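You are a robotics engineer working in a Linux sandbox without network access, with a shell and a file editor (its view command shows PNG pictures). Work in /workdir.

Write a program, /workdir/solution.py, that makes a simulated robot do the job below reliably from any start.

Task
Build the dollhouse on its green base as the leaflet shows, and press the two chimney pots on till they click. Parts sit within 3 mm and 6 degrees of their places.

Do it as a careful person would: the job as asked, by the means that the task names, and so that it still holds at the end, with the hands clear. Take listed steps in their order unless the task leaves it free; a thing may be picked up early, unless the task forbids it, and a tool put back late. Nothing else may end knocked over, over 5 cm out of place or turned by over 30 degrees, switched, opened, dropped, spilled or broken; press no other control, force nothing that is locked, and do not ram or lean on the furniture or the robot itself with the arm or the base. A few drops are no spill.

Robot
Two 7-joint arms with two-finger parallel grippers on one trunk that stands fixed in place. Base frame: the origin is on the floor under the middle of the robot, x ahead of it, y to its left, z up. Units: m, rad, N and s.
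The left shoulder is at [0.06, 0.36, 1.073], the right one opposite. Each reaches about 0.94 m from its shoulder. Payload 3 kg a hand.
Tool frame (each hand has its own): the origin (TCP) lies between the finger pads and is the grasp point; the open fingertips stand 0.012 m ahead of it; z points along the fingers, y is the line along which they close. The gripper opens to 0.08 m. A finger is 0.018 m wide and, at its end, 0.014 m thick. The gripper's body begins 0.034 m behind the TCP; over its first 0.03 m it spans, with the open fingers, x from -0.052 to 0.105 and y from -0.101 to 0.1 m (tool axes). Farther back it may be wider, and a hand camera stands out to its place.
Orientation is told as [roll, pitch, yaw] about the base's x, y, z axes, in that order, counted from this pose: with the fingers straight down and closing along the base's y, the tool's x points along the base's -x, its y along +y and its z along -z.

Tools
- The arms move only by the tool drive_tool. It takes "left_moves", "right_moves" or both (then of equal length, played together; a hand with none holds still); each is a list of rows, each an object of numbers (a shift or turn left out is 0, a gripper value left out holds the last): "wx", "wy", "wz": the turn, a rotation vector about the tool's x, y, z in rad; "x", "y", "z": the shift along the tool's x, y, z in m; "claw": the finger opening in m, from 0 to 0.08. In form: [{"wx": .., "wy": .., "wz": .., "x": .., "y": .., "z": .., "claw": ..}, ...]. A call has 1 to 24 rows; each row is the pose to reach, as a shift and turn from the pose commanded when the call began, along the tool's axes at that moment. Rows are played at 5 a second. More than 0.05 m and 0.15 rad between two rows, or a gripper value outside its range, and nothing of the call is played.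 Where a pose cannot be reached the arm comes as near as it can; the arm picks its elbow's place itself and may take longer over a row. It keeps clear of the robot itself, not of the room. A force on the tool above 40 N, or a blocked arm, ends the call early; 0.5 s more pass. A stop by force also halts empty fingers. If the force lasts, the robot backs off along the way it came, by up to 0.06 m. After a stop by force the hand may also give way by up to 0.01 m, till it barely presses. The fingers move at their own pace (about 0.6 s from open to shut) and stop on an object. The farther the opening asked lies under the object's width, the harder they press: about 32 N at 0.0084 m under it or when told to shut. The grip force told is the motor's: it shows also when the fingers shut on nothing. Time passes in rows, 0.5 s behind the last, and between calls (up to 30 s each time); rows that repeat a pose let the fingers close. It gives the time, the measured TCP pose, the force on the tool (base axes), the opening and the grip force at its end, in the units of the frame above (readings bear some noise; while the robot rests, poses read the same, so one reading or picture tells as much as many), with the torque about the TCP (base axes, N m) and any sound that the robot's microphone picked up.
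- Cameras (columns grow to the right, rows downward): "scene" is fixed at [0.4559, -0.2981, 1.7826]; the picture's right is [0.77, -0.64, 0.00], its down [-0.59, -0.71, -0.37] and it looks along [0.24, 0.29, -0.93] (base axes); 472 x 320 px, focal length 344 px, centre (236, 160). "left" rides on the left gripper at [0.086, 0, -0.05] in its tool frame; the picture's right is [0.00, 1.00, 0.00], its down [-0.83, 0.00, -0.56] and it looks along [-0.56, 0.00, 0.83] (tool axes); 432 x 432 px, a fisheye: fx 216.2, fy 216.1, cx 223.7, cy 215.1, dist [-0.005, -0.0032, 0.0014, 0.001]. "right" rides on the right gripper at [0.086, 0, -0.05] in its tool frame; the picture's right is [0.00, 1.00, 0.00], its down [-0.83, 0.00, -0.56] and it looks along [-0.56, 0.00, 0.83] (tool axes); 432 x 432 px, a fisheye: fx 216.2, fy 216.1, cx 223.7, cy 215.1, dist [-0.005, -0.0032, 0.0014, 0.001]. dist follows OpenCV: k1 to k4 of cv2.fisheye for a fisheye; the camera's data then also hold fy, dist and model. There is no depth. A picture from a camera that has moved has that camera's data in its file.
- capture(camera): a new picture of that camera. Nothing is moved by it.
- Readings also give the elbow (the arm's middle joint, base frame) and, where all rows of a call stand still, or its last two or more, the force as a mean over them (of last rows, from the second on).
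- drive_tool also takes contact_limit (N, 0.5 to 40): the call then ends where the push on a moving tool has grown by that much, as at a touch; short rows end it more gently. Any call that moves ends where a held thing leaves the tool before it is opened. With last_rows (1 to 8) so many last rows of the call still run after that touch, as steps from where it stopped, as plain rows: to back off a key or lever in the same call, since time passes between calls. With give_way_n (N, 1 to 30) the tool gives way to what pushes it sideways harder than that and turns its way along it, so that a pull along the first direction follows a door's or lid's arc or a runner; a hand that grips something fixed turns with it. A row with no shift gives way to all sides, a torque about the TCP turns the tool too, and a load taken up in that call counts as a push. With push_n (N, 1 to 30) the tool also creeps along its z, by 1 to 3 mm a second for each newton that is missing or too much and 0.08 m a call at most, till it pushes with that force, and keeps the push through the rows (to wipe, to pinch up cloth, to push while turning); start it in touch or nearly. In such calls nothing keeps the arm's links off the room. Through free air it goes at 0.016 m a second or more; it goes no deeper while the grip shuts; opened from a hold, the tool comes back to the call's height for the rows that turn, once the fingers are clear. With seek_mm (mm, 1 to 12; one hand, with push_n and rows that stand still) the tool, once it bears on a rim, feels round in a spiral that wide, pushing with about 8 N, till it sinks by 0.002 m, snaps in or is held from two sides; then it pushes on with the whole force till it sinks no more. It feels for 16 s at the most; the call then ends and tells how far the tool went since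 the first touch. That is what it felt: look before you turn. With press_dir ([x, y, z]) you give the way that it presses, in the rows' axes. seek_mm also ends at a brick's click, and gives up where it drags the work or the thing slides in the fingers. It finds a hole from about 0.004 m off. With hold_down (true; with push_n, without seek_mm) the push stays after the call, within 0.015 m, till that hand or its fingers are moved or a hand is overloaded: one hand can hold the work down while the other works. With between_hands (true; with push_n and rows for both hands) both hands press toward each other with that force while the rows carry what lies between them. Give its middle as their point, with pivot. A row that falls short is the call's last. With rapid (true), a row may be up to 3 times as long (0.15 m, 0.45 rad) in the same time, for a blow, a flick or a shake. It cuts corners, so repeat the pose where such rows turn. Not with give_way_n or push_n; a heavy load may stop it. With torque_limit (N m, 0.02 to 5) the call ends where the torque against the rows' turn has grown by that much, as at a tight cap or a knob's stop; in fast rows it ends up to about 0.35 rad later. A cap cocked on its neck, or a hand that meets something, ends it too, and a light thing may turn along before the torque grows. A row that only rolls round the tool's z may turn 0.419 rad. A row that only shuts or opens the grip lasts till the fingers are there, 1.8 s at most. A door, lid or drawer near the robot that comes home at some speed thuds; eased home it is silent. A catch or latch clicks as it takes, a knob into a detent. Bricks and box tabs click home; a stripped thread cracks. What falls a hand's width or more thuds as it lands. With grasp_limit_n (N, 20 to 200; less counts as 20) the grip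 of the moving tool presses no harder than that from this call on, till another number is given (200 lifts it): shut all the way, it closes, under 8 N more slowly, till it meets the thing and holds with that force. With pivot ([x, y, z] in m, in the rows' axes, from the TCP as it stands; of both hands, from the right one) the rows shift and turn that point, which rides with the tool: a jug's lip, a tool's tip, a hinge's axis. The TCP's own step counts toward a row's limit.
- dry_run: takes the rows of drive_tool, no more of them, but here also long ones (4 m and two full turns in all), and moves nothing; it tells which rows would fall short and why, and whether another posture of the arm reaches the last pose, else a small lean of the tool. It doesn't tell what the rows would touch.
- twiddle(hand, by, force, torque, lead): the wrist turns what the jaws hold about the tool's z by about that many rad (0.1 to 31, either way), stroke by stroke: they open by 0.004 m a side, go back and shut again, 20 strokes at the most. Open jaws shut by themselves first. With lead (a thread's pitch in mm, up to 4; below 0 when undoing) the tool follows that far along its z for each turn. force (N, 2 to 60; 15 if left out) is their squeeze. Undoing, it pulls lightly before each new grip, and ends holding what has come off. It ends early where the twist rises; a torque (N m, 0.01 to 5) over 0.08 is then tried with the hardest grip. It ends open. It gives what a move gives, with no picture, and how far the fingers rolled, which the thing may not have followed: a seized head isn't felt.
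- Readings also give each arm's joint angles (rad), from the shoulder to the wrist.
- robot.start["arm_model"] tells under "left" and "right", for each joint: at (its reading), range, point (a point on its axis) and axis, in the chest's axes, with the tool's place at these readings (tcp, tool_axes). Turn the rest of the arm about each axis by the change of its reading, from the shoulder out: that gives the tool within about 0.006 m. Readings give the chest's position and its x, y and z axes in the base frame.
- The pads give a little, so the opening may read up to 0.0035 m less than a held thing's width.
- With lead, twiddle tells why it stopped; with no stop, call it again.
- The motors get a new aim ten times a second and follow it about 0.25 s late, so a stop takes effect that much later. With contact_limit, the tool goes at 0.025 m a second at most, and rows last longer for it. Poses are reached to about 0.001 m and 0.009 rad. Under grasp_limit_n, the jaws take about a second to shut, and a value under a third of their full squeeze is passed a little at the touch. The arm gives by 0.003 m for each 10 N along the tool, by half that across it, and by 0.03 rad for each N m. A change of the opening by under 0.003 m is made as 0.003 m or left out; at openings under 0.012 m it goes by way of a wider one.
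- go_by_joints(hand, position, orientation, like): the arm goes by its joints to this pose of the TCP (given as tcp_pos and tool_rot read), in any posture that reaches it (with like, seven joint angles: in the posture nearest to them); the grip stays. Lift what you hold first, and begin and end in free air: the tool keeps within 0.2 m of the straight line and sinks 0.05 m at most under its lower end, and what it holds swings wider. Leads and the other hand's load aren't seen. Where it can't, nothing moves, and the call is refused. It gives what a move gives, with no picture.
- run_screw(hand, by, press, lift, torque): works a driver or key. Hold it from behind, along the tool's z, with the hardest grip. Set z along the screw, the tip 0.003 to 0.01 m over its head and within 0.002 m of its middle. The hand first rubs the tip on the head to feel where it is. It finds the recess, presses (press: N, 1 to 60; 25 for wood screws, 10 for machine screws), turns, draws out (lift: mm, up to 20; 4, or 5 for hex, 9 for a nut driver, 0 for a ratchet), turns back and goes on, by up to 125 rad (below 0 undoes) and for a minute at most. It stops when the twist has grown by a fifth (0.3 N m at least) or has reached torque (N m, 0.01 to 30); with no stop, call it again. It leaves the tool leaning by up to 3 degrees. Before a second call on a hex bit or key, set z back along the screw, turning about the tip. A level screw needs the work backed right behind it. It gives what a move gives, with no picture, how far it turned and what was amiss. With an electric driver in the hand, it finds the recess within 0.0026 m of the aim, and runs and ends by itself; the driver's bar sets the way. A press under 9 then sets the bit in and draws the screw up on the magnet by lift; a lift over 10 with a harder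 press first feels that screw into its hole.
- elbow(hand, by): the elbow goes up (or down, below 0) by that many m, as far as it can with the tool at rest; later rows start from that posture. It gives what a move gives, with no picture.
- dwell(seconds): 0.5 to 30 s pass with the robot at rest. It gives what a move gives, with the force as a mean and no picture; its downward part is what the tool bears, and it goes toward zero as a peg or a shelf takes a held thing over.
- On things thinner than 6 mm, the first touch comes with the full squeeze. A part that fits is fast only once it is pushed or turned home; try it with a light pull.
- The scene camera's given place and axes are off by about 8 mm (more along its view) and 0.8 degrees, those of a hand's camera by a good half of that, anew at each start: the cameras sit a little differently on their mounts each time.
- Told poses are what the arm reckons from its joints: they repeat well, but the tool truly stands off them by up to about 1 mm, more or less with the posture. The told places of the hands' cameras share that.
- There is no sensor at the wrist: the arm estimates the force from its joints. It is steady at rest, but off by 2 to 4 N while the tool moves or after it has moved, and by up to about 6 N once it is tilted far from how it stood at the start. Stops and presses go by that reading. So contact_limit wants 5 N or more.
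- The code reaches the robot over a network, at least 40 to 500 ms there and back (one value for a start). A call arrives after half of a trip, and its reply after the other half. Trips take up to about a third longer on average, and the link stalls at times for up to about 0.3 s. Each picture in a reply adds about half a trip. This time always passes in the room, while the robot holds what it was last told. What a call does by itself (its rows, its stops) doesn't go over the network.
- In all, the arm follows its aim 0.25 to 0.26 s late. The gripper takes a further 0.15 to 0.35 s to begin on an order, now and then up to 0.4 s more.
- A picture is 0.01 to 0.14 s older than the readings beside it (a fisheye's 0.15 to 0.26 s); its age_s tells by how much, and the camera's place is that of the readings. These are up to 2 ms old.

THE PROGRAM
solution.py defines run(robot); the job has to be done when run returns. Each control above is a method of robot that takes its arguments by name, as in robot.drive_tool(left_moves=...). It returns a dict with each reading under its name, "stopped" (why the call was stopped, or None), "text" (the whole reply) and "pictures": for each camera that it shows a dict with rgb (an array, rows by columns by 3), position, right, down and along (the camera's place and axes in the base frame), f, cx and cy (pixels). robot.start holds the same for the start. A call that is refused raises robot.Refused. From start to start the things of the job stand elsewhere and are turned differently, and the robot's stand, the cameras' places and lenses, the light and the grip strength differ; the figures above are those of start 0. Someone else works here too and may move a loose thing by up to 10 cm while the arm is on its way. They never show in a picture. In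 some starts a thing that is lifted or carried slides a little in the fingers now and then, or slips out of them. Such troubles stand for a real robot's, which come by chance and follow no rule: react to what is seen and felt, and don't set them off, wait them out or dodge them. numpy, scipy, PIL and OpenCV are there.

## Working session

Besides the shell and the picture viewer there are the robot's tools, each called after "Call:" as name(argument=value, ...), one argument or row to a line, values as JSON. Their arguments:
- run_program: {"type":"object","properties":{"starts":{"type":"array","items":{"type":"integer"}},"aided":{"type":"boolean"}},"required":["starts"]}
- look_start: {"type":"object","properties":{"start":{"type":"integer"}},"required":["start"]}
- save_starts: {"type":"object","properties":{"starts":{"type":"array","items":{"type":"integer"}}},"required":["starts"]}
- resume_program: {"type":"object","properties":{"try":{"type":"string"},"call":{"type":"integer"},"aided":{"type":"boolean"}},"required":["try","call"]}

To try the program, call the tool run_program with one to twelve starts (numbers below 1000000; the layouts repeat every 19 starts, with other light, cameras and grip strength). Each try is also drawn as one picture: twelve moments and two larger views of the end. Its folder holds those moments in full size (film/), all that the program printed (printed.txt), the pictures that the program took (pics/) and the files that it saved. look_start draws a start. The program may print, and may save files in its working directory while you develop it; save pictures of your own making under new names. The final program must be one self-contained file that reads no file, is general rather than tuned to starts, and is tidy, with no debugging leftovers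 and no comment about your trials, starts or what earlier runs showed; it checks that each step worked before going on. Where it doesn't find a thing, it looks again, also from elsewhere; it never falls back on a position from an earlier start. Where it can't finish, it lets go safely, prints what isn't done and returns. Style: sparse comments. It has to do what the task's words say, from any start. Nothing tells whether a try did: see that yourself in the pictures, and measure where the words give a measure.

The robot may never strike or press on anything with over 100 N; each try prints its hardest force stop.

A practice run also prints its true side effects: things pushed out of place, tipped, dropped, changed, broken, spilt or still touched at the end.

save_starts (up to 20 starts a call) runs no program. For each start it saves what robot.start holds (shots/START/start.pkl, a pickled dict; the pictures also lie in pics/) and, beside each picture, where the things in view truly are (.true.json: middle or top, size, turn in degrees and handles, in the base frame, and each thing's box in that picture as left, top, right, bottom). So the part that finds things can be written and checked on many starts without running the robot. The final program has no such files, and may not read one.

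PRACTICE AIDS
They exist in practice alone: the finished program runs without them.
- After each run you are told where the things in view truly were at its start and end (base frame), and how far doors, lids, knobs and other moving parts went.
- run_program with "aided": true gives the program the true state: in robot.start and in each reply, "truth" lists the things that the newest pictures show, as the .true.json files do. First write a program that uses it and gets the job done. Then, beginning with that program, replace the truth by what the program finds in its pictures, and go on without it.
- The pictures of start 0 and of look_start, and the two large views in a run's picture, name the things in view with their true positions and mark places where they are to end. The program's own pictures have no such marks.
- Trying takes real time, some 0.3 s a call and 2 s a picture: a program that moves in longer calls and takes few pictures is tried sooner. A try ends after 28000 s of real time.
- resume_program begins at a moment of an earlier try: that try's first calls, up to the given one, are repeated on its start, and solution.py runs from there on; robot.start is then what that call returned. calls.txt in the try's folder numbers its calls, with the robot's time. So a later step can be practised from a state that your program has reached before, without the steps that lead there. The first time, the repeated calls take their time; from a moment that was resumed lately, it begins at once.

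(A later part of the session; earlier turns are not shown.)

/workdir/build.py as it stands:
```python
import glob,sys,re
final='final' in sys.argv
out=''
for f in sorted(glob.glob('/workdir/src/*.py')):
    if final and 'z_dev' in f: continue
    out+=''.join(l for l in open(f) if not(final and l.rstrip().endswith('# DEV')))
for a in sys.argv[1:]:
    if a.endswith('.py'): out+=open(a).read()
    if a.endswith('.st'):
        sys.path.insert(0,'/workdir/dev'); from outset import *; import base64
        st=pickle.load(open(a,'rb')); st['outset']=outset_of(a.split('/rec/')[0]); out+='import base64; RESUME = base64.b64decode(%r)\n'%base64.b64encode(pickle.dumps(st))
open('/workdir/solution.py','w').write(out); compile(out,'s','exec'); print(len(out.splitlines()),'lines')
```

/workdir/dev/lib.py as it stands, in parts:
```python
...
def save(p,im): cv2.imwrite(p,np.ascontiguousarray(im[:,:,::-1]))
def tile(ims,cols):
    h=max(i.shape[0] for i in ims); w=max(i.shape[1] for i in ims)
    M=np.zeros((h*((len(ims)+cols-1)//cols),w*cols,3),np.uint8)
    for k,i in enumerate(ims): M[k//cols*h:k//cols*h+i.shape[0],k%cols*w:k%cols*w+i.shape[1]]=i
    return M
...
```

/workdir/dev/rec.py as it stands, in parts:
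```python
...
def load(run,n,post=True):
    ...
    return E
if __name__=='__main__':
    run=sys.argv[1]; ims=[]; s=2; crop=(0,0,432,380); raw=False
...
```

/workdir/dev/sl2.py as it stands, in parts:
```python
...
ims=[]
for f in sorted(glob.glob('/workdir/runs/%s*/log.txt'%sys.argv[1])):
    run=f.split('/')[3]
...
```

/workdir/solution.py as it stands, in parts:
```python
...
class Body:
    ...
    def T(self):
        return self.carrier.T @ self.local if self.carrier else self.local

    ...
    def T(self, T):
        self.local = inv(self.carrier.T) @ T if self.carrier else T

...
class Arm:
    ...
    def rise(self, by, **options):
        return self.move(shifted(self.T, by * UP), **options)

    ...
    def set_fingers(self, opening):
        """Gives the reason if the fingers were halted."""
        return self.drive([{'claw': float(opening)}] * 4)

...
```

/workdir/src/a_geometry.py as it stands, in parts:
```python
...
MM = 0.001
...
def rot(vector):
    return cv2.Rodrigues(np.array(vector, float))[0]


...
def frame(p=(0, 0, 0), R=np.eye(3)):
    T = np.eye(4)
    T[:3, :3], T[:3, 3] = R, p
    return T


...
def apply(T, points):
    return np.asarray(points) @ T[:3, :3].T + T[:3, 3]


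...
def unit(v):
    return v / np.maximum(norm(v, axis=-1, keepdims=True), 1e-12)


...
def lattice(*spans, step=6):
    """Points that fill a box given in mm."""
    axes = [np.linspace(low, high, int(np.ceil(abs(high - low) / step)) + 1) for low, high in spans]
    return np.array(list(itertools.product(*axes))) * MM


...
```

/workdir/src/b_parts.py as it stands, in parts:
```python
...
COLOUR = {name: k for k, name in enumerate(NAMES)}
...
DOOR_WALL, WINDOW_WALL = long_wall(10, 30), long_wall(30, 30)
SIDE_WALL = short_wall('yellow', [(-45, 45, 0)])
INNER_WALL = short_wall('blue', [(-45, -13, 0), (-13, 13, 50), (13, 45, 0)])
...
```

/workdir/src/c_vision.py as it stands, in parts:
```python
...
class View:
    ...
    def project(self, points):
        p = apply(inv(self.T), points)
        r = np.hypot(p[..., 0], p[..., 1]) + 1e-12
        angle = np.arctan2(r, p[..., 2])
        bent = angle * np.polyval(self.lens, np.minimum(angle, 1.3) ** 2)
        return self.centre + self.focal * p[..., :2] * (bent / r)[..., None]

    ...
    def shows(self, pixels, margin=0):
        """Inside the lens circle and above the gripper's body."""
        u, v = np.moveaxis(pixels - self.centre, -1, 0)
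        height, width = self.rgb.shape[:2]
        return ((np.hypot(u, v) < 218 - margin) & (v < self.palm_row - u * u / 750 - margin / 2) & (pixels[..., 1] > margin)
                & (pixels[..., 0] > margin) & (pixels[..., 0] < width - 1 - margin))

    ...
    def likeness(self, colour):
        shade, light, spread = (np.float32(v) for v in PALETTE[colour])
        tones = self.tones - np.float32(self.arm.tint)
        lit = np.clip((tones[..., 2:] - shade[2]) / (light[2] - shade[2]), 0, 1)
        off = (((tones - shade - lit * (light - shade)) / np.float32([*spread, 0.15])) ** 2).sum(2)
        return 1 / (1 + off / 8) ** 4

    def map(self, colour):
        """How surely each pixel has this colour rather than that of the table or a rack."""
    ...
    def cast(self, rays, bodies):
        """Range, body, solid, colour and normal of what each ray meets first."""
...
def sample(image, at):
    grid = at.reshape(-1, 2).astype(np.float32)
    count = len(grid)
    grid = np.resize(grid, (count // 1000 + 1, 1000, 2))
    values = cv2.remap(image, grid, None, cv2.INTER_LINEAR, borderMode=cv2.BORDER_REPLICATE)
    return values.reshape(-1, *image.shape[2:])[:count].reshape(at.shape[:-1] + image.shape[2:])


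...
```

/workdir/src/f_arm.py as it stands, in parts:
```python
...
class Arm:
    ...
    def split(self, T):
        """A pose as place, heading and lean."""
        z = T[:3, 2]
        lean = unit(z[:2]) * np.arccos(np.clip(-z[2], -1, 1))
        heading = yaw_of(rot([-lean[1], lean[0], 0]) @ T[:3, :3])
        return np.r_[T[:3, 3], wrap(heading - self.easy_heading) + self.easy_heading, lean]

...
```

View /workdir/v/a.png

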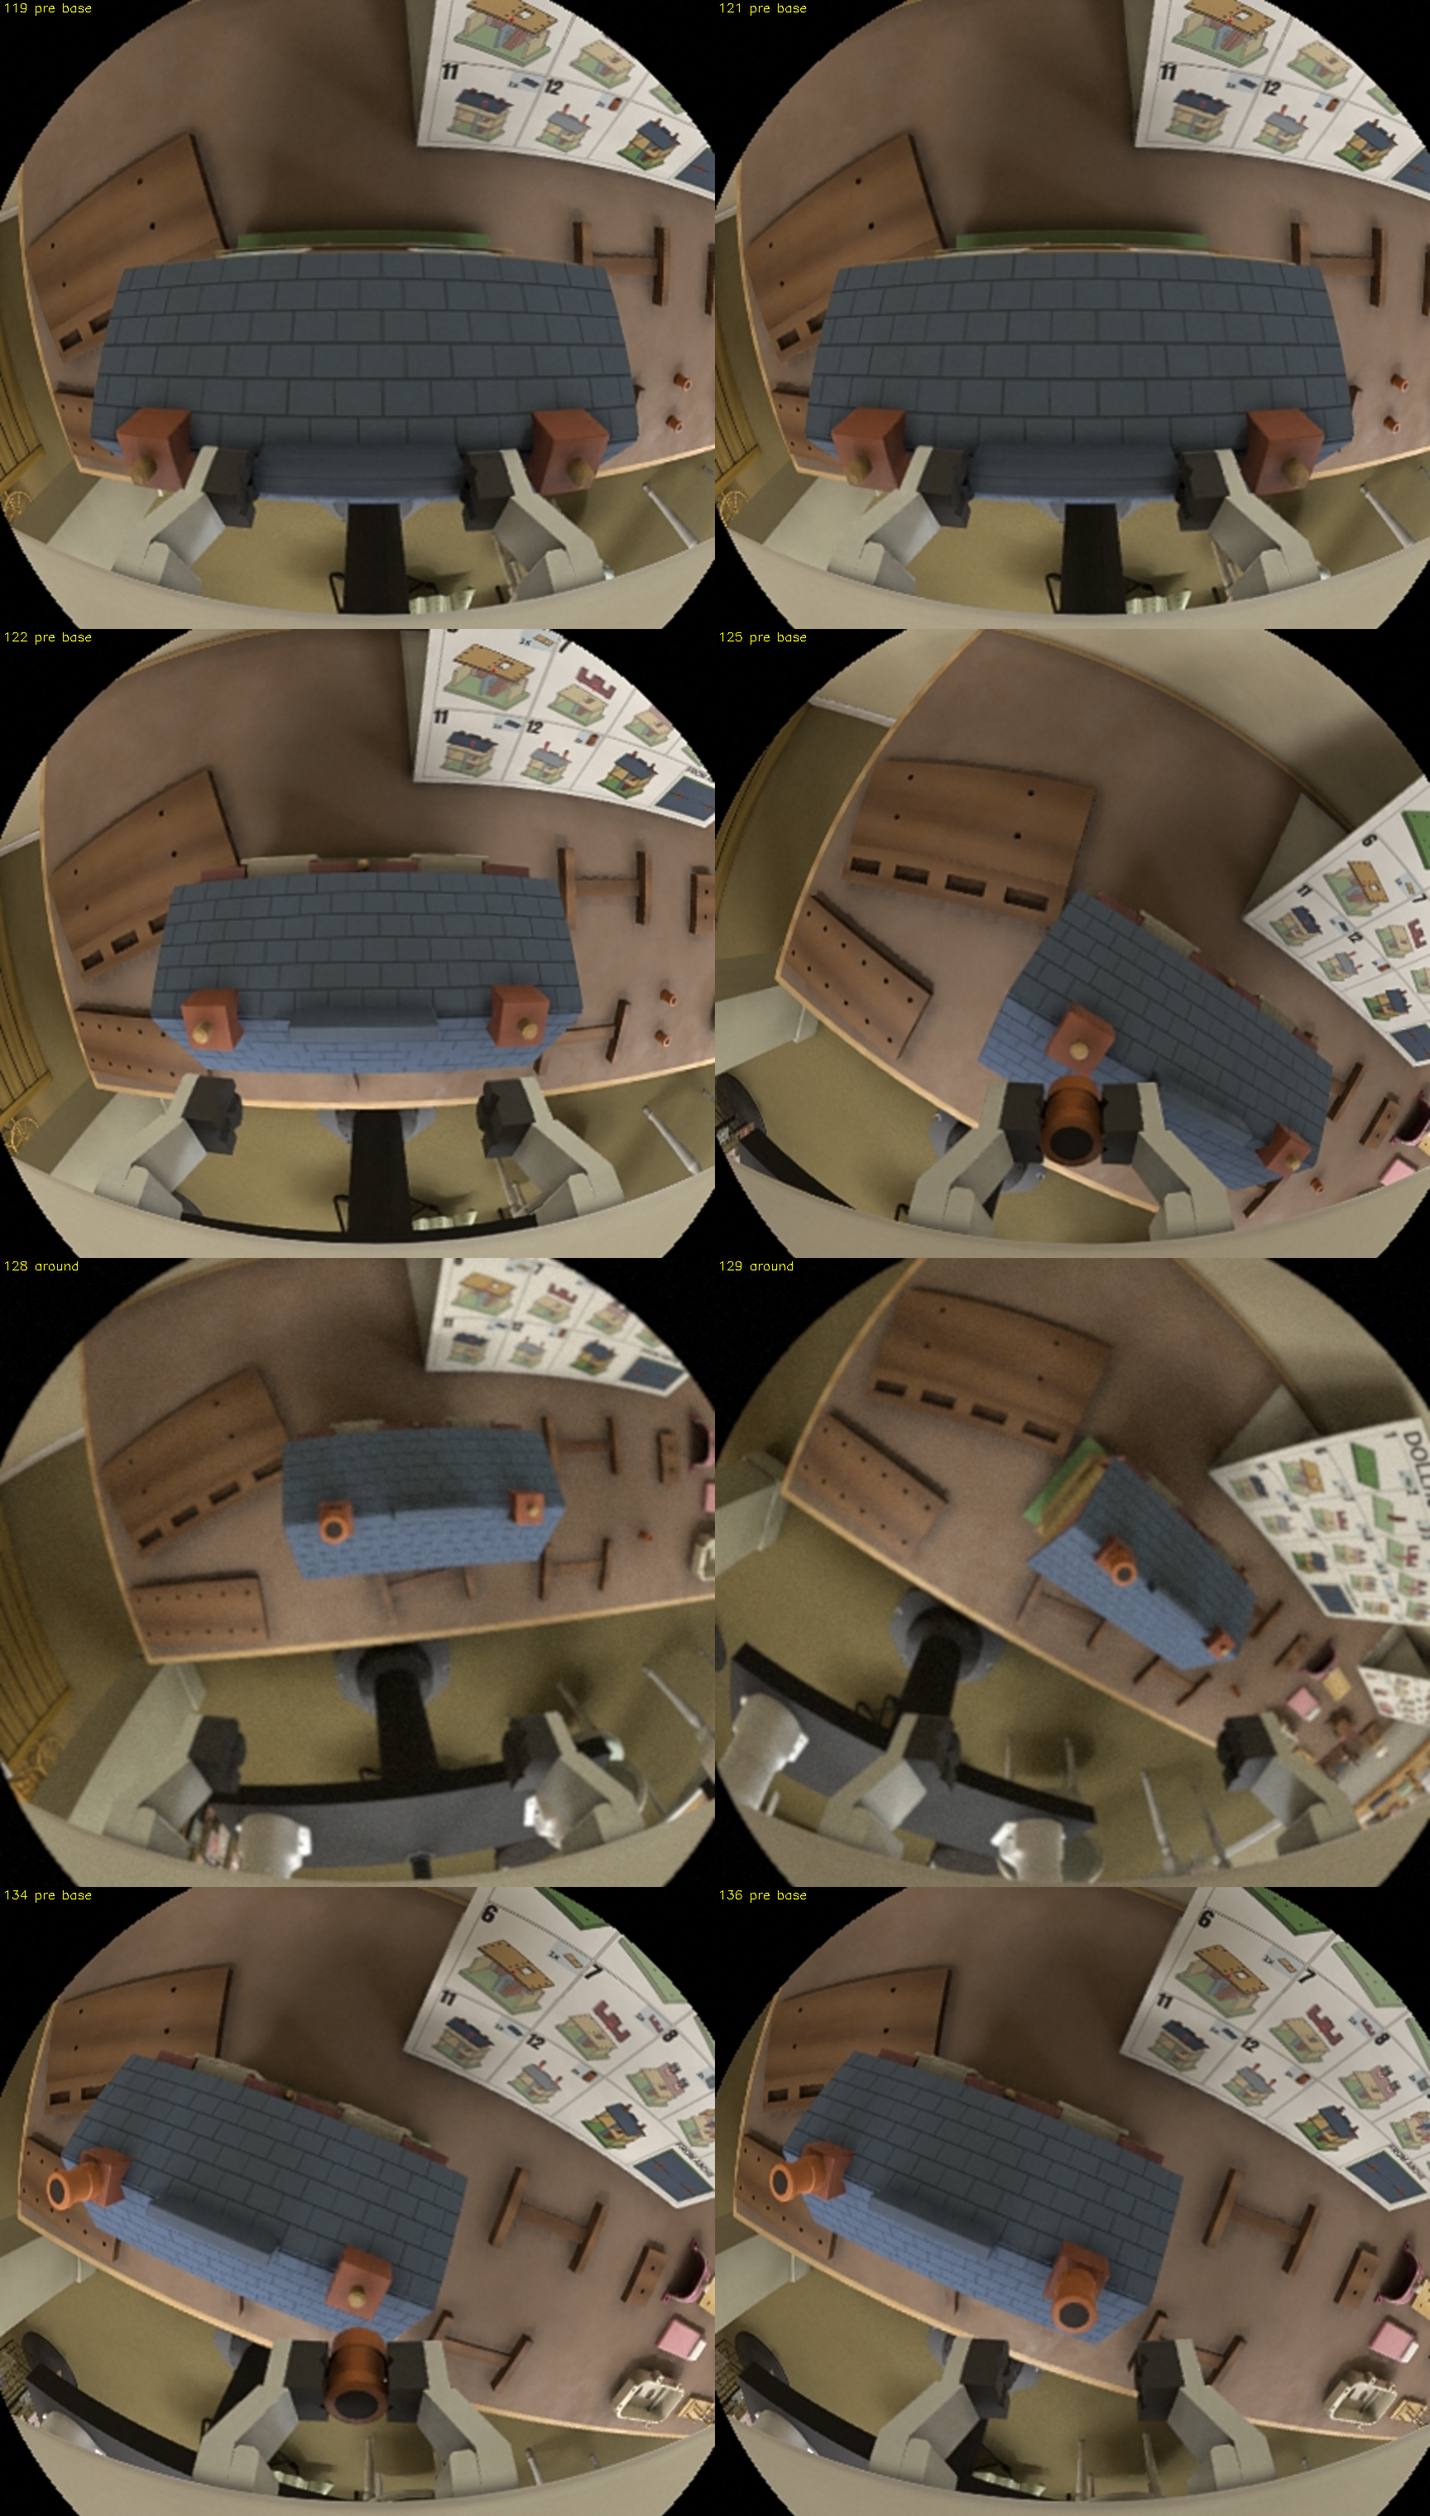

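```bash
cd /workdir/runs/030_start1006; ls; sed -n '374,383p' calls.txt | cut -c1-400; cat /workdir/src/z_dev.py | head -50
```

```text
calls.txt
film
film.png
log.txt
pics
printed.txt
rec
solution.py
374 765.5 s capture
375 768.1 s drive_tool
376 768.2 s capture
377 771.4 s drive_tool
378 773.1 s drive_tool
379 775.6 s drive_tool
380 775.7 s capture
381 783.8 s drive_tool
382 785.2 s drive_tool
383 785.3 s capture
import os, pickle, time
DEV = dict(t=0, calls=0, n=0, log=None, truth=None, cpu=time.process_time(), txt=[])
def fmt(tw): return '[%.1f %.1f %.1f|%.0f %.0f %.0f]' % tuple(np.array(tw) * 1e3)
def note(*a):
    if DEV['log'] is None: DEV['log'] = open('log.txt' if DEV.get('live') else os.devnull, 'w')
    print('%5.0f c%d v%d' % (DEV['t'], DEV['calls'], DEV['n'] - 1), *a, file=DEV['log'], flush=True)
    if not DEV.get('live') and not DEV.get('quiet'): print(*a)
def trace(arm, reply):
    DEV['live'] = True
    if reply is not arm.robot.start: DEV['calls'] += 1
    DEV['t'] = reply.get('t', DEV['t'])
    if reply.get('pictures'): DEV['pic'] = reply['pictures'].get(arm.side); DEV['truth'] = reply.get('truth')
    if reply.get('stopped'): note('  STOP', str(reply['stopped']).replace('the force on the tool changed by as much as was asked','touch').split('; the commanded')[0][:150], arm.force)
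    if not reply.get('pictures'):
        for l in arm.text.split('\n'):
            if 'out of reach' in l: note('  SHORT', l.replace('out of reach, approached as far as the arm can', '')[:170])
        if abs(arm.joints[4]) > 1.6 and abs(arm.joints[4] - DEV.get('j5', 0)) > 0.2: note('  JOINTS', arm.side, arm.joints); DEV['j5'] = arm.joints[4]
    for line in arm.text.split('\n'):
        if reply is not arm.robot.start and not line.startswith(('t:', 'left', 'right', 'chest', 'stopped', 'camera')) and line.strip() and not reply.get('pictures'): note('  TEXT', line[:160])
def _state(b):
    S = b.scene; al = S.loose + S.riders
    return dict(bodies=[(x.local.copy(), x.carrier.carrier.side if x.carrier in (b.left.hold, b.right.hold) else al.index(x.carrier) if x.carrier else None) for x in al],
                world=[al.index(x) for x in S.world if x in al], seated=[bool(x.seated) for x in al], stray=[x.stray for x in al], steps=len(b.steps), calls=DEV['calls'],
                arms={a.side: (a.mount_error.copy(), a.tint.copy(), a.T.copy(), a.width, a.hold.local.copy()) for a in (b.left, b.right)})
def _restore(b, st):
    S = b.scene; al = S.loose + S.riders
    for x, (local, c) in zip(al, st['bodies']):
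        x.local, x.carrier = local.copy(), None if c is None else getattr(b, c).hold if isinstance(c, str) else al[c]
    for k, x in enumerate(al): x.seated = st['seated'][k] if 'seated' in st else x.carrier is b.base
    for k, x in enumerate(al): x.stray = st['stray'][k] if 'stray' in st else False
    for x in al:
        if x.seated: x.seated = min((s for s in b.steps if x in s.parts), key=lambda s: norm((b.base.T @ s.seat - x.T)[:3, 3]))
    S.world = [al[k] for k in st['world']]; b.steps = b.steps[len(b.steps) - st['steps']:]
    for a in (b.left, b.right): a.mount_error, a.tint = st['arms'][a.side][:2]; a.hold.local = st['arms'][a.side][4]
def _outset(b, pics, st):
    c = Builder(b.robot); _restore(c, st)
    views = [View(dict(p, rgb=cv2.imdecode(p['rgb'], 1)), getattr(b, side)) for side, p in pics]
    for v in views: v.hand = Body('hand', hand_shape(0.08), v.told @ inv(MOUNT))
    b.scene.outset = Outset(views, c.scene.world)
    for x, y in zip(b.scene.loose, c.scene.loose):
        if x.shape in (FLOOR, ROOF) and (x.carrier or x.stray): b.scene.world.append(Body('rest', BOARD_REST, y.T))
def record(label, view, b):
    if not DEV.get('live'): return
    os.makedirs('rec', exist_ok=True)
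    if label.startswith('post'):
        pickle.dump(_state(b), open('rec/%03d.post' % (DEV['n'] - 1), 'wb')); return
    pickle.dump(dict(label=label, pic=DEV['pic'], side=view.arm.side, state=_state(b), truth=DEV['truth']), open('rec/%03d.pk' % DEV['n'], 'wb')); DEV['n'] += 1
def checkpoint(b, part=None, spot=None):
    st = _state(b); name = 'step%02d' % (18 - len(b.steps))
    if part: st['lost'] = ((b.scene.loose + b.scene.riders).index(part), spot); name = 'drop%03d' % DEV['calls']
```

```bash
cd /workdir; cat > dev/t_roof.py <<'EOF'
def TEST(b):
    r=b.robot; a=b.right
    def show(tag):
        rep=r.capture(camera='scene'); r2=r.capture(camera='right')
        tr={}
        for x in (rep.get('truth') or [])+(r2.get('truth') or []):
            if x['name'] in('window wall','house roof','house floor','door wall','house base'): tr[x['name']+'%.2f'%x['centre'][2]]=np.round(x['centre'],4).tolist()
        print(tag,a.T[:3,3].round(4),round(a.width,4),a.force,tr)
    show('start')
    for k in range(4):
        a.rise(-0.003,speed=0.01,contact_limit=8); show('down%d'%k)
    a.set_fingers(0.072); show('open')
    for k in range(3):
        a.rise(0.006,speed=0.05); show('rise%d'%k)
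EOF
python build.py dev/t_roof.py; tail -16 solution.py | head -3
```

```text
2175 lines
        return True
RESUME = TEST = None
def TEST(b):
```

Call:
resume_program(
  try="030_start1006",
  call=377,
  aided=true,
)

```text
start 1006: the program ran to its end; ended at 785 s after 26 calls; force stops 1, the hardest at 44 N; side effects: none; picture: runs/031_start1006/film.png
truly, at the start (base frame, m): house base middle [0.822, -0.02, 0.729], turned -77.0 degrees; staircase middle [0.835, -0.459, 0.764], turned -82.0 degrees; door wall middle [0.855, 0.285, 0.769], turned -74.0 degrees; toy door middle [0.766, 0.365, 0.756], turned -74.0 degrees; toy window middle [0.785, 0.3, 0.746], turned -74.0 degrees; side wall middle [0.644, 0.424, 0.769], turned -4.0 degrees; inner wall middle [0.641, 0.386, 0.769], turned -4.0 degrees; side wall middle [0.639, 0.348, 0.769], turned -4.0 degrees; house floor middle [0.645, -0.018, 0.742], turned -79.0 degrees; window wall middle [0.903, 0.3, 0.769], turned -74.0 degrees; toy window middle [0.804, 0.235, 0.746], turned -74.0 degrees; toy window middle [0.823, 0.17, 0.746], turned -74.0 degrees; side wall middle [0.637, 0.31, 0.769], turned -4.0 degrees; inner wall middle [0.634, 0.273, 0.769], turned -4.0 degrees; side wall middle [0.632, 0.235, 0.769], turned -4.0 degrees; house floor middle [0.835, -0.265, 0.742], turned -84.0 degrees
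truly, at the end (base frame, m): house base middle [0.789, 0.013, 0.729], turned -91.0 degrees; staircase middle [0.787, -0.015, 0.768], turned -91.0 degrees; door wall middle [0.836, 0.012, 0.773], turned -91.0 degrees; toy door middle [0.837, 0.059, 0.776], turned -91.0 degrees; toy window middle [0.845, 0.061, 0.865], turned -91.0 degrees; side wall middle [0.788, 0.104, 0.852], turned -1.0 degrees; inner wall middle [0.787, 0.013, 0.852], turned -1.0 degrees; side wall middle [0.785, -0.079, 0.852], turned -1.0 degrees; house floor middle [0.791, 0.013, 0.812], turned -91.0 degrees; window wall middle [0.842, 0.012, 0.852], turned -91.0 degrees; toy window middle [0.844, -0.035, 0.865], turned -91.0 degrees; toy window middle [0.836, -0.036, 0.786], turned -91.0 degrees; side wall middle [0.788, 0.104, 0.773], turned 0.0 degrees; inner wall middle [0.786, 0.012, 0.773], turned 0.0 degrees; side wall middle [0.785, -0.079, 0.773], turned -1.0 degrees; house floor middle [0.79, 0.013, 0.892], turned -91.0 degrees
start [0.785  0.0122 0.9628] 0.0598 [0.6 0.5 1.3] {'house base0.73': [0.789, 0.012, 0.729], 'door wall0.77': [0.836, 0.012, 0.773], 'house floor0.81': [0.79, 0.012, 0.812], 'window wall0.85': [0.836, 0.012, 0.852], 'house floor0.89': [0.79, 0.013, 0.891]}
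down0 [0.7854 0.013  0.9627] 0.0598 [-0.3  1.3 -0.2] {'house base0.73': [0.789, 0.012, 0.729], 'door wall0.77': [0.836, 0.012, 0.773], 'house floor0.81': [0.791, 0.012, 0.812], 'window wall0.85': [0.843, 0.012, 0.852], 'house floor0.89': [0.791, 0.012, 0.892]}
down1 [0.7854 0.0127 0.9611] 0.0598 [-0.4  0.9  0.8] {'house base0.73': [0.789, 0.012, 0.729], 'door wall0.77': [0.836, 0.012, 0.773], 'house floor0.81': [0.791, 0.012, 0.812], 'window wall0.85': [0.843, 0.012, 0.852], 'house floor0.89': [0.791, 0.012, 0.892]}
down2 [0.7859 0.0127 0.959 ] 0.0598 [0.7 0.1 2.9] {'house base0.73': [0.789, 0.012, 0.729], 'door wall0.77': [0.836, 0.012, 0.773], 'house floor0.81': [0.791, 0.012, 0.812], 'window wall0.85': [0.842, 0.012, 0.852], 'house floor0.89': [0.79, 0.013, 0.892]}
down3 [0.7863 0.0128 0.9585] 0.0598 [-0.3 -0.3  5.7] {'house base0.73': [0.789, 0.013, 0.729], 'door wall0.77': [0.836, 0.012, 0.773], 'house floor0.81': [0.791, 0.013, 0.812], 'window wall0.85': [0.842, 0.012, 0.852], 'house floor0.89': [0.79, 0.013, 0.892]}
open [0.7863 0.0128 0.9585] 0.0717 [-0.4  1.   0.9] {'house base0.73': [0.789, 0.013, 0.729], 'door wall0.77': [0.836, 0.012, 0.773], 'house floor0.81': [0.791, 0.013, 0.812], 'window wall0.85': [0.842, 0.012, 0.852], 'house floor0.89': [0.79, 0.013, 0.892]}
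rise0 [0.7862 0.0129 0.9603] 0.0717 [-1.2  0.3  1. ] {'house base0.73': [0.789, 0.013, 0.729], 'door wall0.77': [0.836, 0.012, 0.773], 'house floor0.81': [0.791, 0.013, 0.812], 'window wall0.85': [0.842, 0.012, 0.852], 'house floor0.89': [0.79, 0.013, 0.892]}
rise1 [0.7861 0.0129 0.9664] 0.0717 [-1.  1.  1.] {'house base0.73': [0.789, 0.013, 0.729], 'door wall0.77': [0.836, 0.012, 0.773], 'house floor0.81': [0.791, 0.013, 0.812], 'window wall0.85': [0.842, 0.012, 0.852], 'house floor0.89': [0.79, 0.013, 0.892]}
rise2 [0.786  0.0125 0.9726] 0.0717 [-0.8  0.5  1.1] {'house base0.73': [0.789, 0.013, 0.729], 'door wall0.77': [0.836, 0.012, 0.773], 'house floor0.81': [0.791, 0.013, 0.812], 'window wall0.85': [0.842, 0.012, 0.852], 'house floor0.89': [0.79, 0.013, 0.892]}
```

```bash
cd /workdir/runs/031_start1006; ls; cat log.txt | cut -c1-260 | head; sed -n '376,386p' calls.txt; ls pics | head -30
```

```text
calls.txt
film
film.png
log.txt
pics
printed.txt
solution.py
  773 c1 v-1   STOP stopped in row 3 (right hand): the force on the tool passed its limit at 44 N (the readings are from after the stop) [-0.3  1.3 -0.2]
  773 c1 v-1   TEXT stops so far: 1, the hardest at 44 N
  775 c2 v-1   TEXT stops so far: 1, the hardest at 44 N
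  776 c3 v-1   TEXT stops so far: 1, the hardest at 44 N
  778 c4 v-1   TEXT stops so far: 1, the hardest at 44 N
  781 c5 v-1   TEXT stops so far: 1, the hardest at 44 N
  782 c6 v-1   TEXT stops so far: 1, the hardest at 44 N
  783 c7 v-1   TEXT stops so far: 1, the hardest at 44 N
  785 c8 v-1   TEXT stops so far: 1, the hardest at 44 N
376 768.2 s capture
377 771.4 s drive_tool
378 771.5 s capture
379 771.6 s capture
380 772.9 s drive_tool
381 773.0 s capture
382 773.2 s capture
383 774.6 s drive_tool
384 774.7 s capture
385 774.9 s capture
386 776.1 s drive_tool
423_scene.json
423_scene.png
424_right.json
424_right.png
426_scene.json
426_scene.png
427_right.json
427_right.png
429_scene.json
429_scene.png
430_right.json
430_right.png
432_scene.json
432_scene.png
433_right.json
433_right.png
435_scene.json
435_scene.png
436_right.json
436_right.png
438_scene.json
438_scene.png
439_right.json
439_right.png
441_scene.json
441_scene.png
442_right.json
442_right.png
444_scene.json
444_scene.png
```

```bash
cd /workdir; cat src/a_geometry.py; cat dev/ed.py; cat build.py; ls runs | sed 's/_.*//' | uniq -c | tail -14
```

```text
"""Builds the dollhouse from the leaflet with two arms and their hand cameras."""
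import collections
import contextlib
import functools
import itertools

import cv2
import numpy as np
from scipy.spatial import ConvexHull, cKDTree
from scipy.spatial.transform import Rotation

MM = 0.001
UP = np.array([0.0, 0.0, 1.0])
TABLE = 0.72
FAINT_GROOVE = 0.12
SEATED = (0.002, 0.002, 0.002, 0.02, 0.02, 0.02)
RANDOM = np.random.default_rng(0)
inv = np.linalg.inv
norm = np.linalg.norm


# ---------------------------------------------------------------- geometry

def rot(vector):
    return cv2.Rodrigues(np.array(vector, float))[0]


def rotvec(R):
    return Rotation.from_matrix(R).as_rotvec()


def frame(p=(0, 0, 0), R=np.eye(3)):
    T = np.eye(4)
    T[:3, :3], T[:3, 3] = R, p
    return T


def flat(x, y, z, yaw=0.0):
    return frame((x, y, z), rot(yaw * UP))


def twisted(T, twist):
    return T @ frame(twist[:3], rot(twist[3:]))


def twist_between(A, B):
    D = inv(A) @ B
    return np.r_[D[:3, 3], rotvec(D[:3, :3])]


def shifted(T, by):
    return frame(by) @ T


def near_pose(A, B, shift, turn):
    twist = twist_between(A, B)
    return norm(twist[:3]) < shift and norm(twist[3:]) < turn


def apply(T, points):
    return np.asarray(points) @ T[:3, :3].T + T[:3, 3]


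def yaw_of(T):
    return np.arctan2(T[1, 0], T[0, 0])


def wrap(angle):
    return (angle + np.pi) % (2 * np.pi) - np.pi


def unit(v):
    return v / np.maximum(norm(v, axis=-1, keepdims=True), 1e-12)


def filled(profile):
    """A profile with its valleys filled up."""
    return np.minimum(np.maximum.accumulate(profile), np.maximum.accumulate(profile[::-1])[::-1])


def lattice(*spans, step=6):
    """Points that fill a box given in mm."""
    axes = [np.linspace(low, high, int(np.ceil(abs(high - low) / step)) + 1) for low, high in spans]
    return np.array(list(itertools.product(*axes))) * MM


class Solid:
    """A convex piece of one colour, from corners in mm."""

    def __init__(self, colour, corners):
        self.colour, self.corners = colour, np.array(corners, float) * MM
        faces = ConvexHull(self.corners).equations
        self.planes = faces[np.unique(faces.round(6) + 0.0, axis=0, return_index=True)[1]]

    def edges(self, spacing=2.5 * MM):
        on = abs(self.corners @ self.planes[:, :3].T + self.planes[:, 3]) < 1e-7
        for i, j in itertools.combinations(range(len(self.planes)), 2):
            ends = self.corners[on[:, i] & on[:, j]]
            if len(ends) == 2:
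                n = max(1, int(norm(ends[1] - ends[0]) / spacing))
                for k in (np.arange(n) + 0.5) / n:
                    yield np.r_[ends[0] + k * (ends[1] - ends[0]), unit(ends[1] - ends[0]),
                                self.planes[i, :3], self.planes[j, :3]]


def box(colour, xs, ys, zs):
    return Solid(colour, list(itertools.product(xs, ys, zs)))


def lathe(colour, x, y, profile, sides=12):
    turns = 2 * np.pi * np.arange(sides) / sides
    return Solid(colour, [(x + r * np.cos(t), y + r * np.sin(t), z) for r, z in profile for t in turns])


class Shape:
    """Solids and round holes (x, y, z of the rim, radius; mm), with points along their edges."""

    def __init__(self, solids, holes=()):
        self.solids = solids
        self.colours = np.array([COLOUR[s.colour] for s in solids])
        self.planes = np.vstack([s.planes for s in solids])
        self.first = np.cumsum([0] + [len(s.planes) for s in solids[:-1]])
        self.corners = np.vstack([s.corners for s in solids])
        self.low, self.high = self.corners.min(0), self.corners.max(0)
        self.middle = (self.low + self.high) / 2
        self.radius = norm(self.corners - self.middle, axis=1).max()
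        rows = [np.r_[e, k, 0] for k, s in enumerate(solids) for e in s.edges()]
        for (x, y, z, r), t in itertools.product(np.array(holes) * MM, np.arange(8) * np.pi / 4):
            out = np.array([np.cos(t), np.sin(t), 0])
            point = np.array([x, y, z]) + r * out
            owner = self.depths(point[None] - 1e-4 * UP)[0].argmin()
            rows.append(np.r_[point, np.cross(UP, out), UP, -out, owner, 1])
        rows = np.array(rows)
        self.points, self.tangents, self.face_a, self.face_b = np.split(rows[:, :12], 4, axis=1)
        self.owner, self.is_hole = rows[:, 12].astype(int), rows[:, 13] > 0

    def core(self):
        cloud = RANDOM.uniform(self.low, self.high, (2000, 3))
        return cloud[self.distance(cloud) < 0][:200]

    def depths(self, points):
        return np.maximum.reduceat(points @ self.planes[:, :3].T + self.planes[:, 3], self.first, axis=1)

    def distance(self, points):
        return self.depths(points).min(1)

    def cast(self, origin, rays):
        """Range, solid and face normal of the first hit of each ray."""
        slope = rays @ self.planes[:, :3].T
        slope[slope == 0] = 1e-12
        t = -(self.planes[:, :3] @ origin + self.planes[:, 3]) / slope
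        entries = np.where(slope < 0, t, -np.inf)
        enter = np.maximum.reduceat(entries, self.first, axis=1)
        leave = np.minimum.reduceat(np.where(slope > 0, t, np.inf), self.first, axis=1)
        enter = np.where((enter < leave) & (enter > 0), enter, np.inf)
        reach = enter.min(1)
        return reach, enter.argmin(1), self.planes[(entries == reach[:, None]).argmax(1), :3]


class Body:
    """A shape at a pose, which is relative to the carrier if it has one."""

    def __init__(self, name, shape, local=np.eye(4), carrier=None):
        self.name, self.shape, self.local, self.carrier = name, shape, local, carrier
        self.seated, self.stray, self.rest, self.spread = None, False, None, SEATED
        self.failed_holds, self.drags, self.grooves = [], 0, np.full(4, FAINT_GROOVE)

    @property
    def T(self):
        return self.carrier.T @ self.local if self.carrier else self.local

    @T.setter
    def T(self, T):
        self.local = inv(self.carrier.T) @ T if self.carrier else T

    def hand_to(self, carrier):
        T, self.carrier = self.T, carrier
        self.T = T

    def set_loose(self):
        self.hand_to(None)
        self.stray = True

    def rides_on(self, other):
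        return self is other or (isinstance(self.carrier, Body) and self.carrier.rides_on(other))

    def distance(self, points):
        return self.shape.distance(apply(inv(self.T), points))


def root_of(body):
    return root_of(body.carrier) if isinstance(body.carrier, Body) else body


def middle_of(body):
    return apply(body.T, body.shape.middle)


def sub(p,*pairs):
    p='/workdir/src/'+p if '/' not in p else p
    s=open(p).read()
    for a,b in zip(pairs[::2],pairs[1::2]):
        assert s.count(a)==1,(p,a,s.count(a)); s=s.replace(a,b)
    open(p,'w').write(s)
def between(p,a,b,new):
    p='/workdir/src/'+p if '/' not in p else p
    s=open(p).read(); i=s.index(a); j=s.index(b,i+1) if b else len(s); open(p,'w').write(s[:i]+new+s[j:])
import glob,sys,re
final='final' in sys.argv
out=''
for f in sorted(glob.glob('/workdir/src/*.py')):
    if final and 'z_dev' in f: continue
    out+=''.join(l for l in open(f) if not(final and l.rstrip().endswith('# DEV')))
for a in sys.argv[1:]:
    if a.endswith('.py'): out+=open(a).read()
    if a.endswith('.st'):
        sys.path.insert(0,'/workdir/dev'); from outset import *; import base64
        st=pickle.load(open(a,'rb')); st['outset']=outset_of(a.split('/rec/')[0]); out+='import base64; RESUME = base64.b64decode(%r)\n'%base64.b64encode(pickle.dumps(st))
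open('/workdir/solution.py','w').write(out); compile(out,'s','exec'); print(len(out.splitlines()),'lines')
      1 018
     12 019
      6 020
      1 021
     12 022
      1 023
     12 024
     12 025
     12 026
      4 027
      1 028
     12 029
     12 030
      1 031
```

```bash
cd /workdir/dev; cat > lean2.py <<'EOF'
from rec import *
import lib
def lean_scores(wall, views, world):
    seat, shape, colour = wall.T, wall.shape, wall.shape.solids[0].colour
    axis = np.eye(3)[np.argmax(shape.high[:2])]
    poses = [seat @ frame(R=rot(lean * axis)) for lean in (0, -0.15, 0.15)]
    top = lattice(*np.transpose([shape.low, shape.high])[:2] / MM * 0.8, (50, 69), step=6)
    points = np.vstack([apply(T, top) for T in poses])
    seen, shown = [], [[], [], []]
    for view in views:
        some = points[view.shows(view.project(points), 5)]
        seen += list(sample(view.map(colour), view.project(some)) - 0.5) if len(some) else []
        for k, wall.T in enumerate(poses):
            shown[k] += list(view.cast(unit(some - view.T[:3, 3]), world)[3] == COLOUR[colour]) if len(some) else []
    wall.T = seat
    change = np.float32(shown[1:]) - np.float32(shown[0])
    return change @ seen / (abs(change).sum(1) + 20), abs(change).sum(1)
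if __name__=='__main__':
  for d in sorted(glob.glob('/workdir/runs/'+sys.argv[1]+'*')):
    ns=[int(l.split()[2][1:]) for l in open(d+'/log.txt') if ' check ' in l]
    for n in ns:
        try: b,arm,v=load(d,n)
        except Exception as e: continue
        t=time.time()
        for w in b.scene.world:
            if w.shape in (DOOR_WALL,WINDOW_WALL,SIDE_WALL,INNER_WALL) and w.carrier is b.base:
                s,c=lean_scores(w,[v],b.scene.world)
                print(d[-13:],n,w.name.replace(' ','_'),'z%.0f'%(w.local[2,3]*1e3),'%.2f %.2f %d %d'%(*s,*c),'%.2f'%(time.time()-t),flush=True)
EOF
(python lean2.py 030_start100 > l1.txt &  python lean2.py 030_start101 > l2.txt; wait); cat l1.txt l2.txt | wc -l;  cat l1.txt l2.txt | awk '$5>0||$6>0' | head -70; cat l1.txt l2.txt | awk '{m=($5>$6?$5:$6); h[sprintf("%.1f",m)]++} END{for(k in h) print k,h[k]}' | sort -n; tail -3 l2.txt
```

```text
963
030_start1000 74 door_wall z18 -0.29 0.04 60 2 0.08
030_start1000 79 door_wall z18 -0.33 0.09 61 7 0.08
030_start1000 84 door_wall z18 -0.36 0.13 88 7 0.08
030_start1000 94 door_wall z18 -0.43 0.13 158 7 0.08
030_start1000 94 side_wall z97 -0.17 0.04 18 10 0.20
030_start1000 101 door_wall z18 -0.40 0.20 126 13 0.09
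030_start1000 107 side_wall z97 -0.11 0.04 11 96 0.21
030_start1001 73 door_wall z18 -0.29 0.07 58 3 0.08
030_start1001 78 door_wall z18 -0.32 0.11 61 9 0.19
030_start1001 83 door_wall z18 -0.27 0.17 61 11 0.12
030_start1001 83 inner_wall z18 0.02 -0.01 2 1 0.26
030_start1001 88 inner_wall z18 0.02 -0.23 11 27 0.33
030_start1001 100 door_wall z18 -0.44 0.05 158 2 0.10
030_start1001 115 window_wall z97 -0.40 0.02 124 1 0.19
030_start1001 129 window_wall z97 -0.42 0.02 136 1 0.24
030_start1002 88 door_wall z18 -0.31 0.04 62 2 0.08
030_start1002 93 door_wall z18 -0.33 0.07 60 8 0.09
030_start1002 107 door_wall z18 -0.30 0.13 57 10 0.09
030_start1002 107 inner_wall z18 0.01 -0.02 1 2 0.22
030_start1002 112 inner_wall z18 0.03 -0.18 5 26 0.26
030_start1002 118 door_wall z18 -0.44 0.13 161 7 0.10
030_start1002 123 door_wall z18 -0.40 0.18 128 12 0.09
030_start1003 63 side_wall z18 0.01 -0.36 3 79 0.12
030_start1003 68 door_wall z18 -0.28 0.06 55 3 0.13
030_start1003 73 door_wall z18 -0.32 0.05 66 10 0.09
030_start1003 79 door_wall z18 -0.31 0.13 64 8 0.14
030_start1003 84 inner_wall z18 0.03 -0.21 5 26 0.34
030_start1003 110 window_wall z97 -0.40 0.04 116 2 0.19
030_start1004 76 door_wall z18 -0.28 0.07 58 3 0.08
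030_start1004 81 door_wall z18 -0.32 0.13 62 9 0.10
030_start1004 86 door_wall z18 -0.39 0.05 121 2 0.11
030_start1005 73 door_wall z18 -0.30 0.06 63 5 0.10
030_start1005 78 door_wall z18 -0.29 0.16 62 11 0.10
030_start1005 78 inner_wall z18 0.01 -0.01 1 1 0.24
030_start1005 86 inner_wall z18 0.03 -0.21 11 28 0.49
030_start1005 91 side_wall z97 -0.18 0.03 23 13 0.21
030_start1005 99 door_wall z18 -0.39 0.10 111 5 0.13
030_start1005 110 inner_wall z18 0.00 0.01 0 1 0.45
030_start1006 71 door_wall z18 -0.27 0.05 53 2 0.10
030_start1006 76 door_wall z18 -0.32 0.12 64 10 0.11
030_start1006 82 door_wall z18 -0.38 0.26 127 22 0.11
030_start1006 82 inner_wall z18 0.02 -0.12 1 8 0.28
030_start1007 66 door_wall z18 -0.30 0.06 62 3 0.09
030_start1007 72 door_wall z18 -0.32 0.09 62 8 0.10
030_start1007 78 door_wall z18 -0.30 0.14 62 8 0.10
030_start1007 78 inner_wall z18 0.02 0.00 1 0 0.26
030_start1007 83 inner_wall z18 0.02 -0.23 8 28 0.28
030_start1008 51 door_wall z18 0.19 -0.21 384 302 0.07
030_start1008 61 door_wall z18 0.24 -0.21 318 241 0.07
030_start1008 66 door_wall z18 0.21 -0.19 374 227 0.07
030_start1008 91 door_wall z18 -0.07 0.01 65 8 0.10
030_start1008 96 door_wall z18 -0.08 0.05 62 10 0.09
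030_start1009 74 door_wall z18 -0.33 0.04 67 9 0.10
030_start1009 79 door_wall z18 -0.31 0.11 62 9 0.09
030_start1009 79 inner_wall z18 0.01 -0.09 1 6 0.25
030_start1009 85 side_wall z18 0.00 0.01 0 36 0.12
030_start1009 85 inner_wall z18 0.02 -0.23 13 28 0.17
030_start1009 90 side_wall z97 0.00 0.04 0 4 0.21
030_start1009 95 door_wall z18 -0.44 0.02 158 1 0.07
030_start1009 100 door_wall z18 -0.39 0.10 125 5 0.08
030_start1009 100 window_wall z97 -0.37 0.19 122 15 0.11
030_start1010 77 door_wall z18 -0.30 0.04 63 6 0.10
030_start1010 82 door_wall z18 -0.30 0.12 65 8 0.09
030_start1010 82 inner_wall z18 0.01 -0.05 1 4 0.25
030_start1010 87 door_wall z18 -0.45 0.13 168 7 0.09
030_start1010 87 inner_wall z18 0.04 -0.20 4 26 0.27
030_start1010 92 side_wall z97 -0.16 0.01 12 8 0.21
030_start1010 97 door_wall z18 -0.39 0.05 118 2 0.09
030_start1010 113 window_wall z97 -0.39 0.06 109 4 0.15
030_start1011 72 door_wall z18 -0.31 0.06 58 3 0.08
-0.4 21
-0.3 134
-0.2 107
-0.1 26
-0.0 30
0.0 602
0.1 34
0.2 8
0.3 1
030_start1011 130 side_wall z97 0.00 0.00 0 0 0.35
030_start1011 130 inner_wall z18 0.00 0.00 0 0 0.39
030_start1011 130 inner_wall z97 0.00 0.00 0 0 0.42
```

```bash
cd /workdir/dev; grep -h "1006.*window_wall" l1.txt; grep -h "1008.*door_wall" l1.txt; cat l1.txt l2.txt | awk '($5>0&&$7>25)||($6>0&&$8>25)'; cat > l3.py <<'EOF'
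from lean2 import *
for run,ns in (('030_start1006',[128,129,130,131]),('030_start1008',[37,38,39,40]),('030_start1008',[52,53,54,55]),('030_start1003',[122,123,124,125])):
    b=load(run,ns[0]-1)[0]; vs=[load(run,n)[2] for n in ns]
    for w in b.scene.world:
        if w.shape in (DOOR_WALL,WINDOW_WALL,SIDE_WALL,INNER_WALL) and w.carrier is b.base:
            print(run,ns[0],w.name,*lean_scores(w,vs,b.scene.world))
EOF
python l3.py
```

```text
030_start1006 71 window_wall z97 -0.27 -0.31 314 186 0.15
030_start1006 76 window_wall z97 -0.23 -0.36 362 214 0.16
030_start1006 82 window_wall z97 -0.30 -0.27 310 131 0.16
030_start1006 89 window_wall z97 -0.35 -0.33 259 382 0.16
030_start1006 99 window_wall z97 -0.32 -0.32 341 244 0.16
030_start1006 108 window_wall z97 -0.34 -0.30 392 190 0.17
030_start1006 115 window_wall z97 0.00 -0.24 0 19 0.15
030_start1006 122 window_wall z97 -0.23 0.00 170 0 0.17
030_start1006 127 window_wall z97 -0.28 0.00 113 0 0.17
030_start1006 136 window_wall z97 -0.25 0.00 166 0 0.17
030_start1008 23 door_wall z18 -0.25 -0.38 350 179 0.07
030_start1008 28 door_wall z18 -0.24 -0.39 358 209 0.07
030_start1008 34 door_wall z18 -0.25 -0.31 339 157 0.07
030_start1008 51 door_wall z18 0.19 -0.21 384 302 0.07
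030_start1008 61 door_wall z18 0.24 -0.21 318 241 0.07
030_start1008 66 door_wall z18 0.21 -0.19 374 227 0.07
030_start1008 74 door_wall z18 0.00 -0.16 0 10 0.08
030_start1008 80 door_wall z18 -0.10 -0.02 64 2 0.10
030_start1008 91 door_wall z18 -0.07 0.01 65 8 0.10
030_start1008 96 door_wall z18 -0.08 0.05 62 10 0.09
030_start1008 102 door_wall z18 -0.18 0.00 165 0 0.08
030_start1000 107 side_wall z97 -0.11 0.04 11 96 0.21
030_start1008 51 door_wall z18 0.19 -0.21 384 302 0.07
030_start1008 61 door_wall z18 0.24 -0.21 318 241 0.07
030_start1008 66 door_wall z18 0.21 -0.19 374 227 0.07
030_start1009 85 side_wall z18 0.00 0.01 0 36 0.12
030_start1006 128 door wall [-0.2  0. ] [14.  0.]
030_start1006 128 window wall [-0.37  0.  ] [195.   0.]
030_start1006 128 side wall [0. 0.] [0. 0.]
030_start1006 128 side wall [-0.11 -0.03] [11.  2.]
030_start1006 128 side wall [0. 0.] [0. 0.]
030_start1006 128 side wall [-0.    0.02] [6. 4.]
030_start1006 128 inner wall [0. 0.] [0. 0.]
030_start1006 128 inner wall [0. 0.] [0. 0.]
030_start1008 37 door wall [ 0.23 -0.11] [ 724. 1289.]
030_start1008 52 door wall [ 0.32 -0.25] [ 712. 1232.]
030_start1008 52 side wall [-0.36 -0.2 ] [861. 470.]
030_start1003 122 door wall [-0.35  0.  ] [45.  0.]
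030_start1003 122 window wall [-0.46  0.  ] [218.   0.]
030_start1003 122 side wall [-0.02 -0.39] [ 3. 97.]
030_start1003 122 side wall [0. 0.] [0. 0.]
030_start1003 122 side wall [-0.04 -0.22] [ 4. 34.]
030_start1003 122 side wall [0. 0.] [0. 0.]
030_start1003 122 inner wall [0. 0.] [0. 0.]
030_start1003 122 inner wall [0. 0.] [0. 0.]
```

```bash
cd /workdir/dev; cat > l4.py <<'EOF'
from lean2 import *
ims=[]
for run,n,sh in (('030_start1006',122,WINDOW_WALL),('030_start1006',136,WINDOW_WALL),('030_start1006',128,WINDOW_WALL),('030_start1008',80,DOOR_WALL),('030_start1008',102,DOOR_WALL),('030_start1005',118,WINDOW_WALL)):
    b,arm,v=load(run,n); w=[x for x in b.scene.world if x.shape is sh][0]
    T=w.T@frame(R=rot((-0.16,0,0)))
    P=apply(T,np.vstack([lattice((a,c),(1,3),(70,70),step=3) for a,c in((-90,-74),(-22,-8),(8,22),(74,90))])); px=v.project(P)
    print(run,n,np.median(sample(v.tones,px),axis=0)-arm.tint,np.median(sample(v.map('pink'),px)),np.median(sample(v.likeness('pink'),px)),np.median(sample(v.maps['ground'],px)))
    lo=np.int32(px.min(0)-15); hi=np.int32(px.max(0)+15)
    im=cv2.resize(np.uint8(v.rgb),None,fx=4,fy=4,interpolation=cv2.INTER_CUBIC)
    for p in px[::3]: cv2.circle(im,tuple(np.int32((p+.5)*4)),1,(0,255,255),-1)
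    ims.append(im[max(lo[1],0)*4:hi[1]*4,max(lo[0],0)*4:hi[0]*4])
save('/workdir/v/a.png',tile(ims,2))
EOF
python l4.py
```

```text
030_start1006 122 [ 0.42 -0.22  3.95] 0.34160972 0.052507095 0.055337913
030_start1006 136 [ 0.43 -0.23  3.76] 0.31430554 0.048731465 0.05592102
030_start1006 128 [ 0.36 -0.22  3.7 ] 0.17856075 0.021204501 0.071384
030_start1008 80 [ 0.49 -0.2   3.75] 0.7302535 0.16050537 0.009679053
030_start1008 102 [ 0.43 -0.21  4.01] 0.49721003 0.080977835 0.031110272
030_start1005 118 [ 0.04 -0.05  5.27] 0.0027416998 0.00013839189 0.00033004538
```

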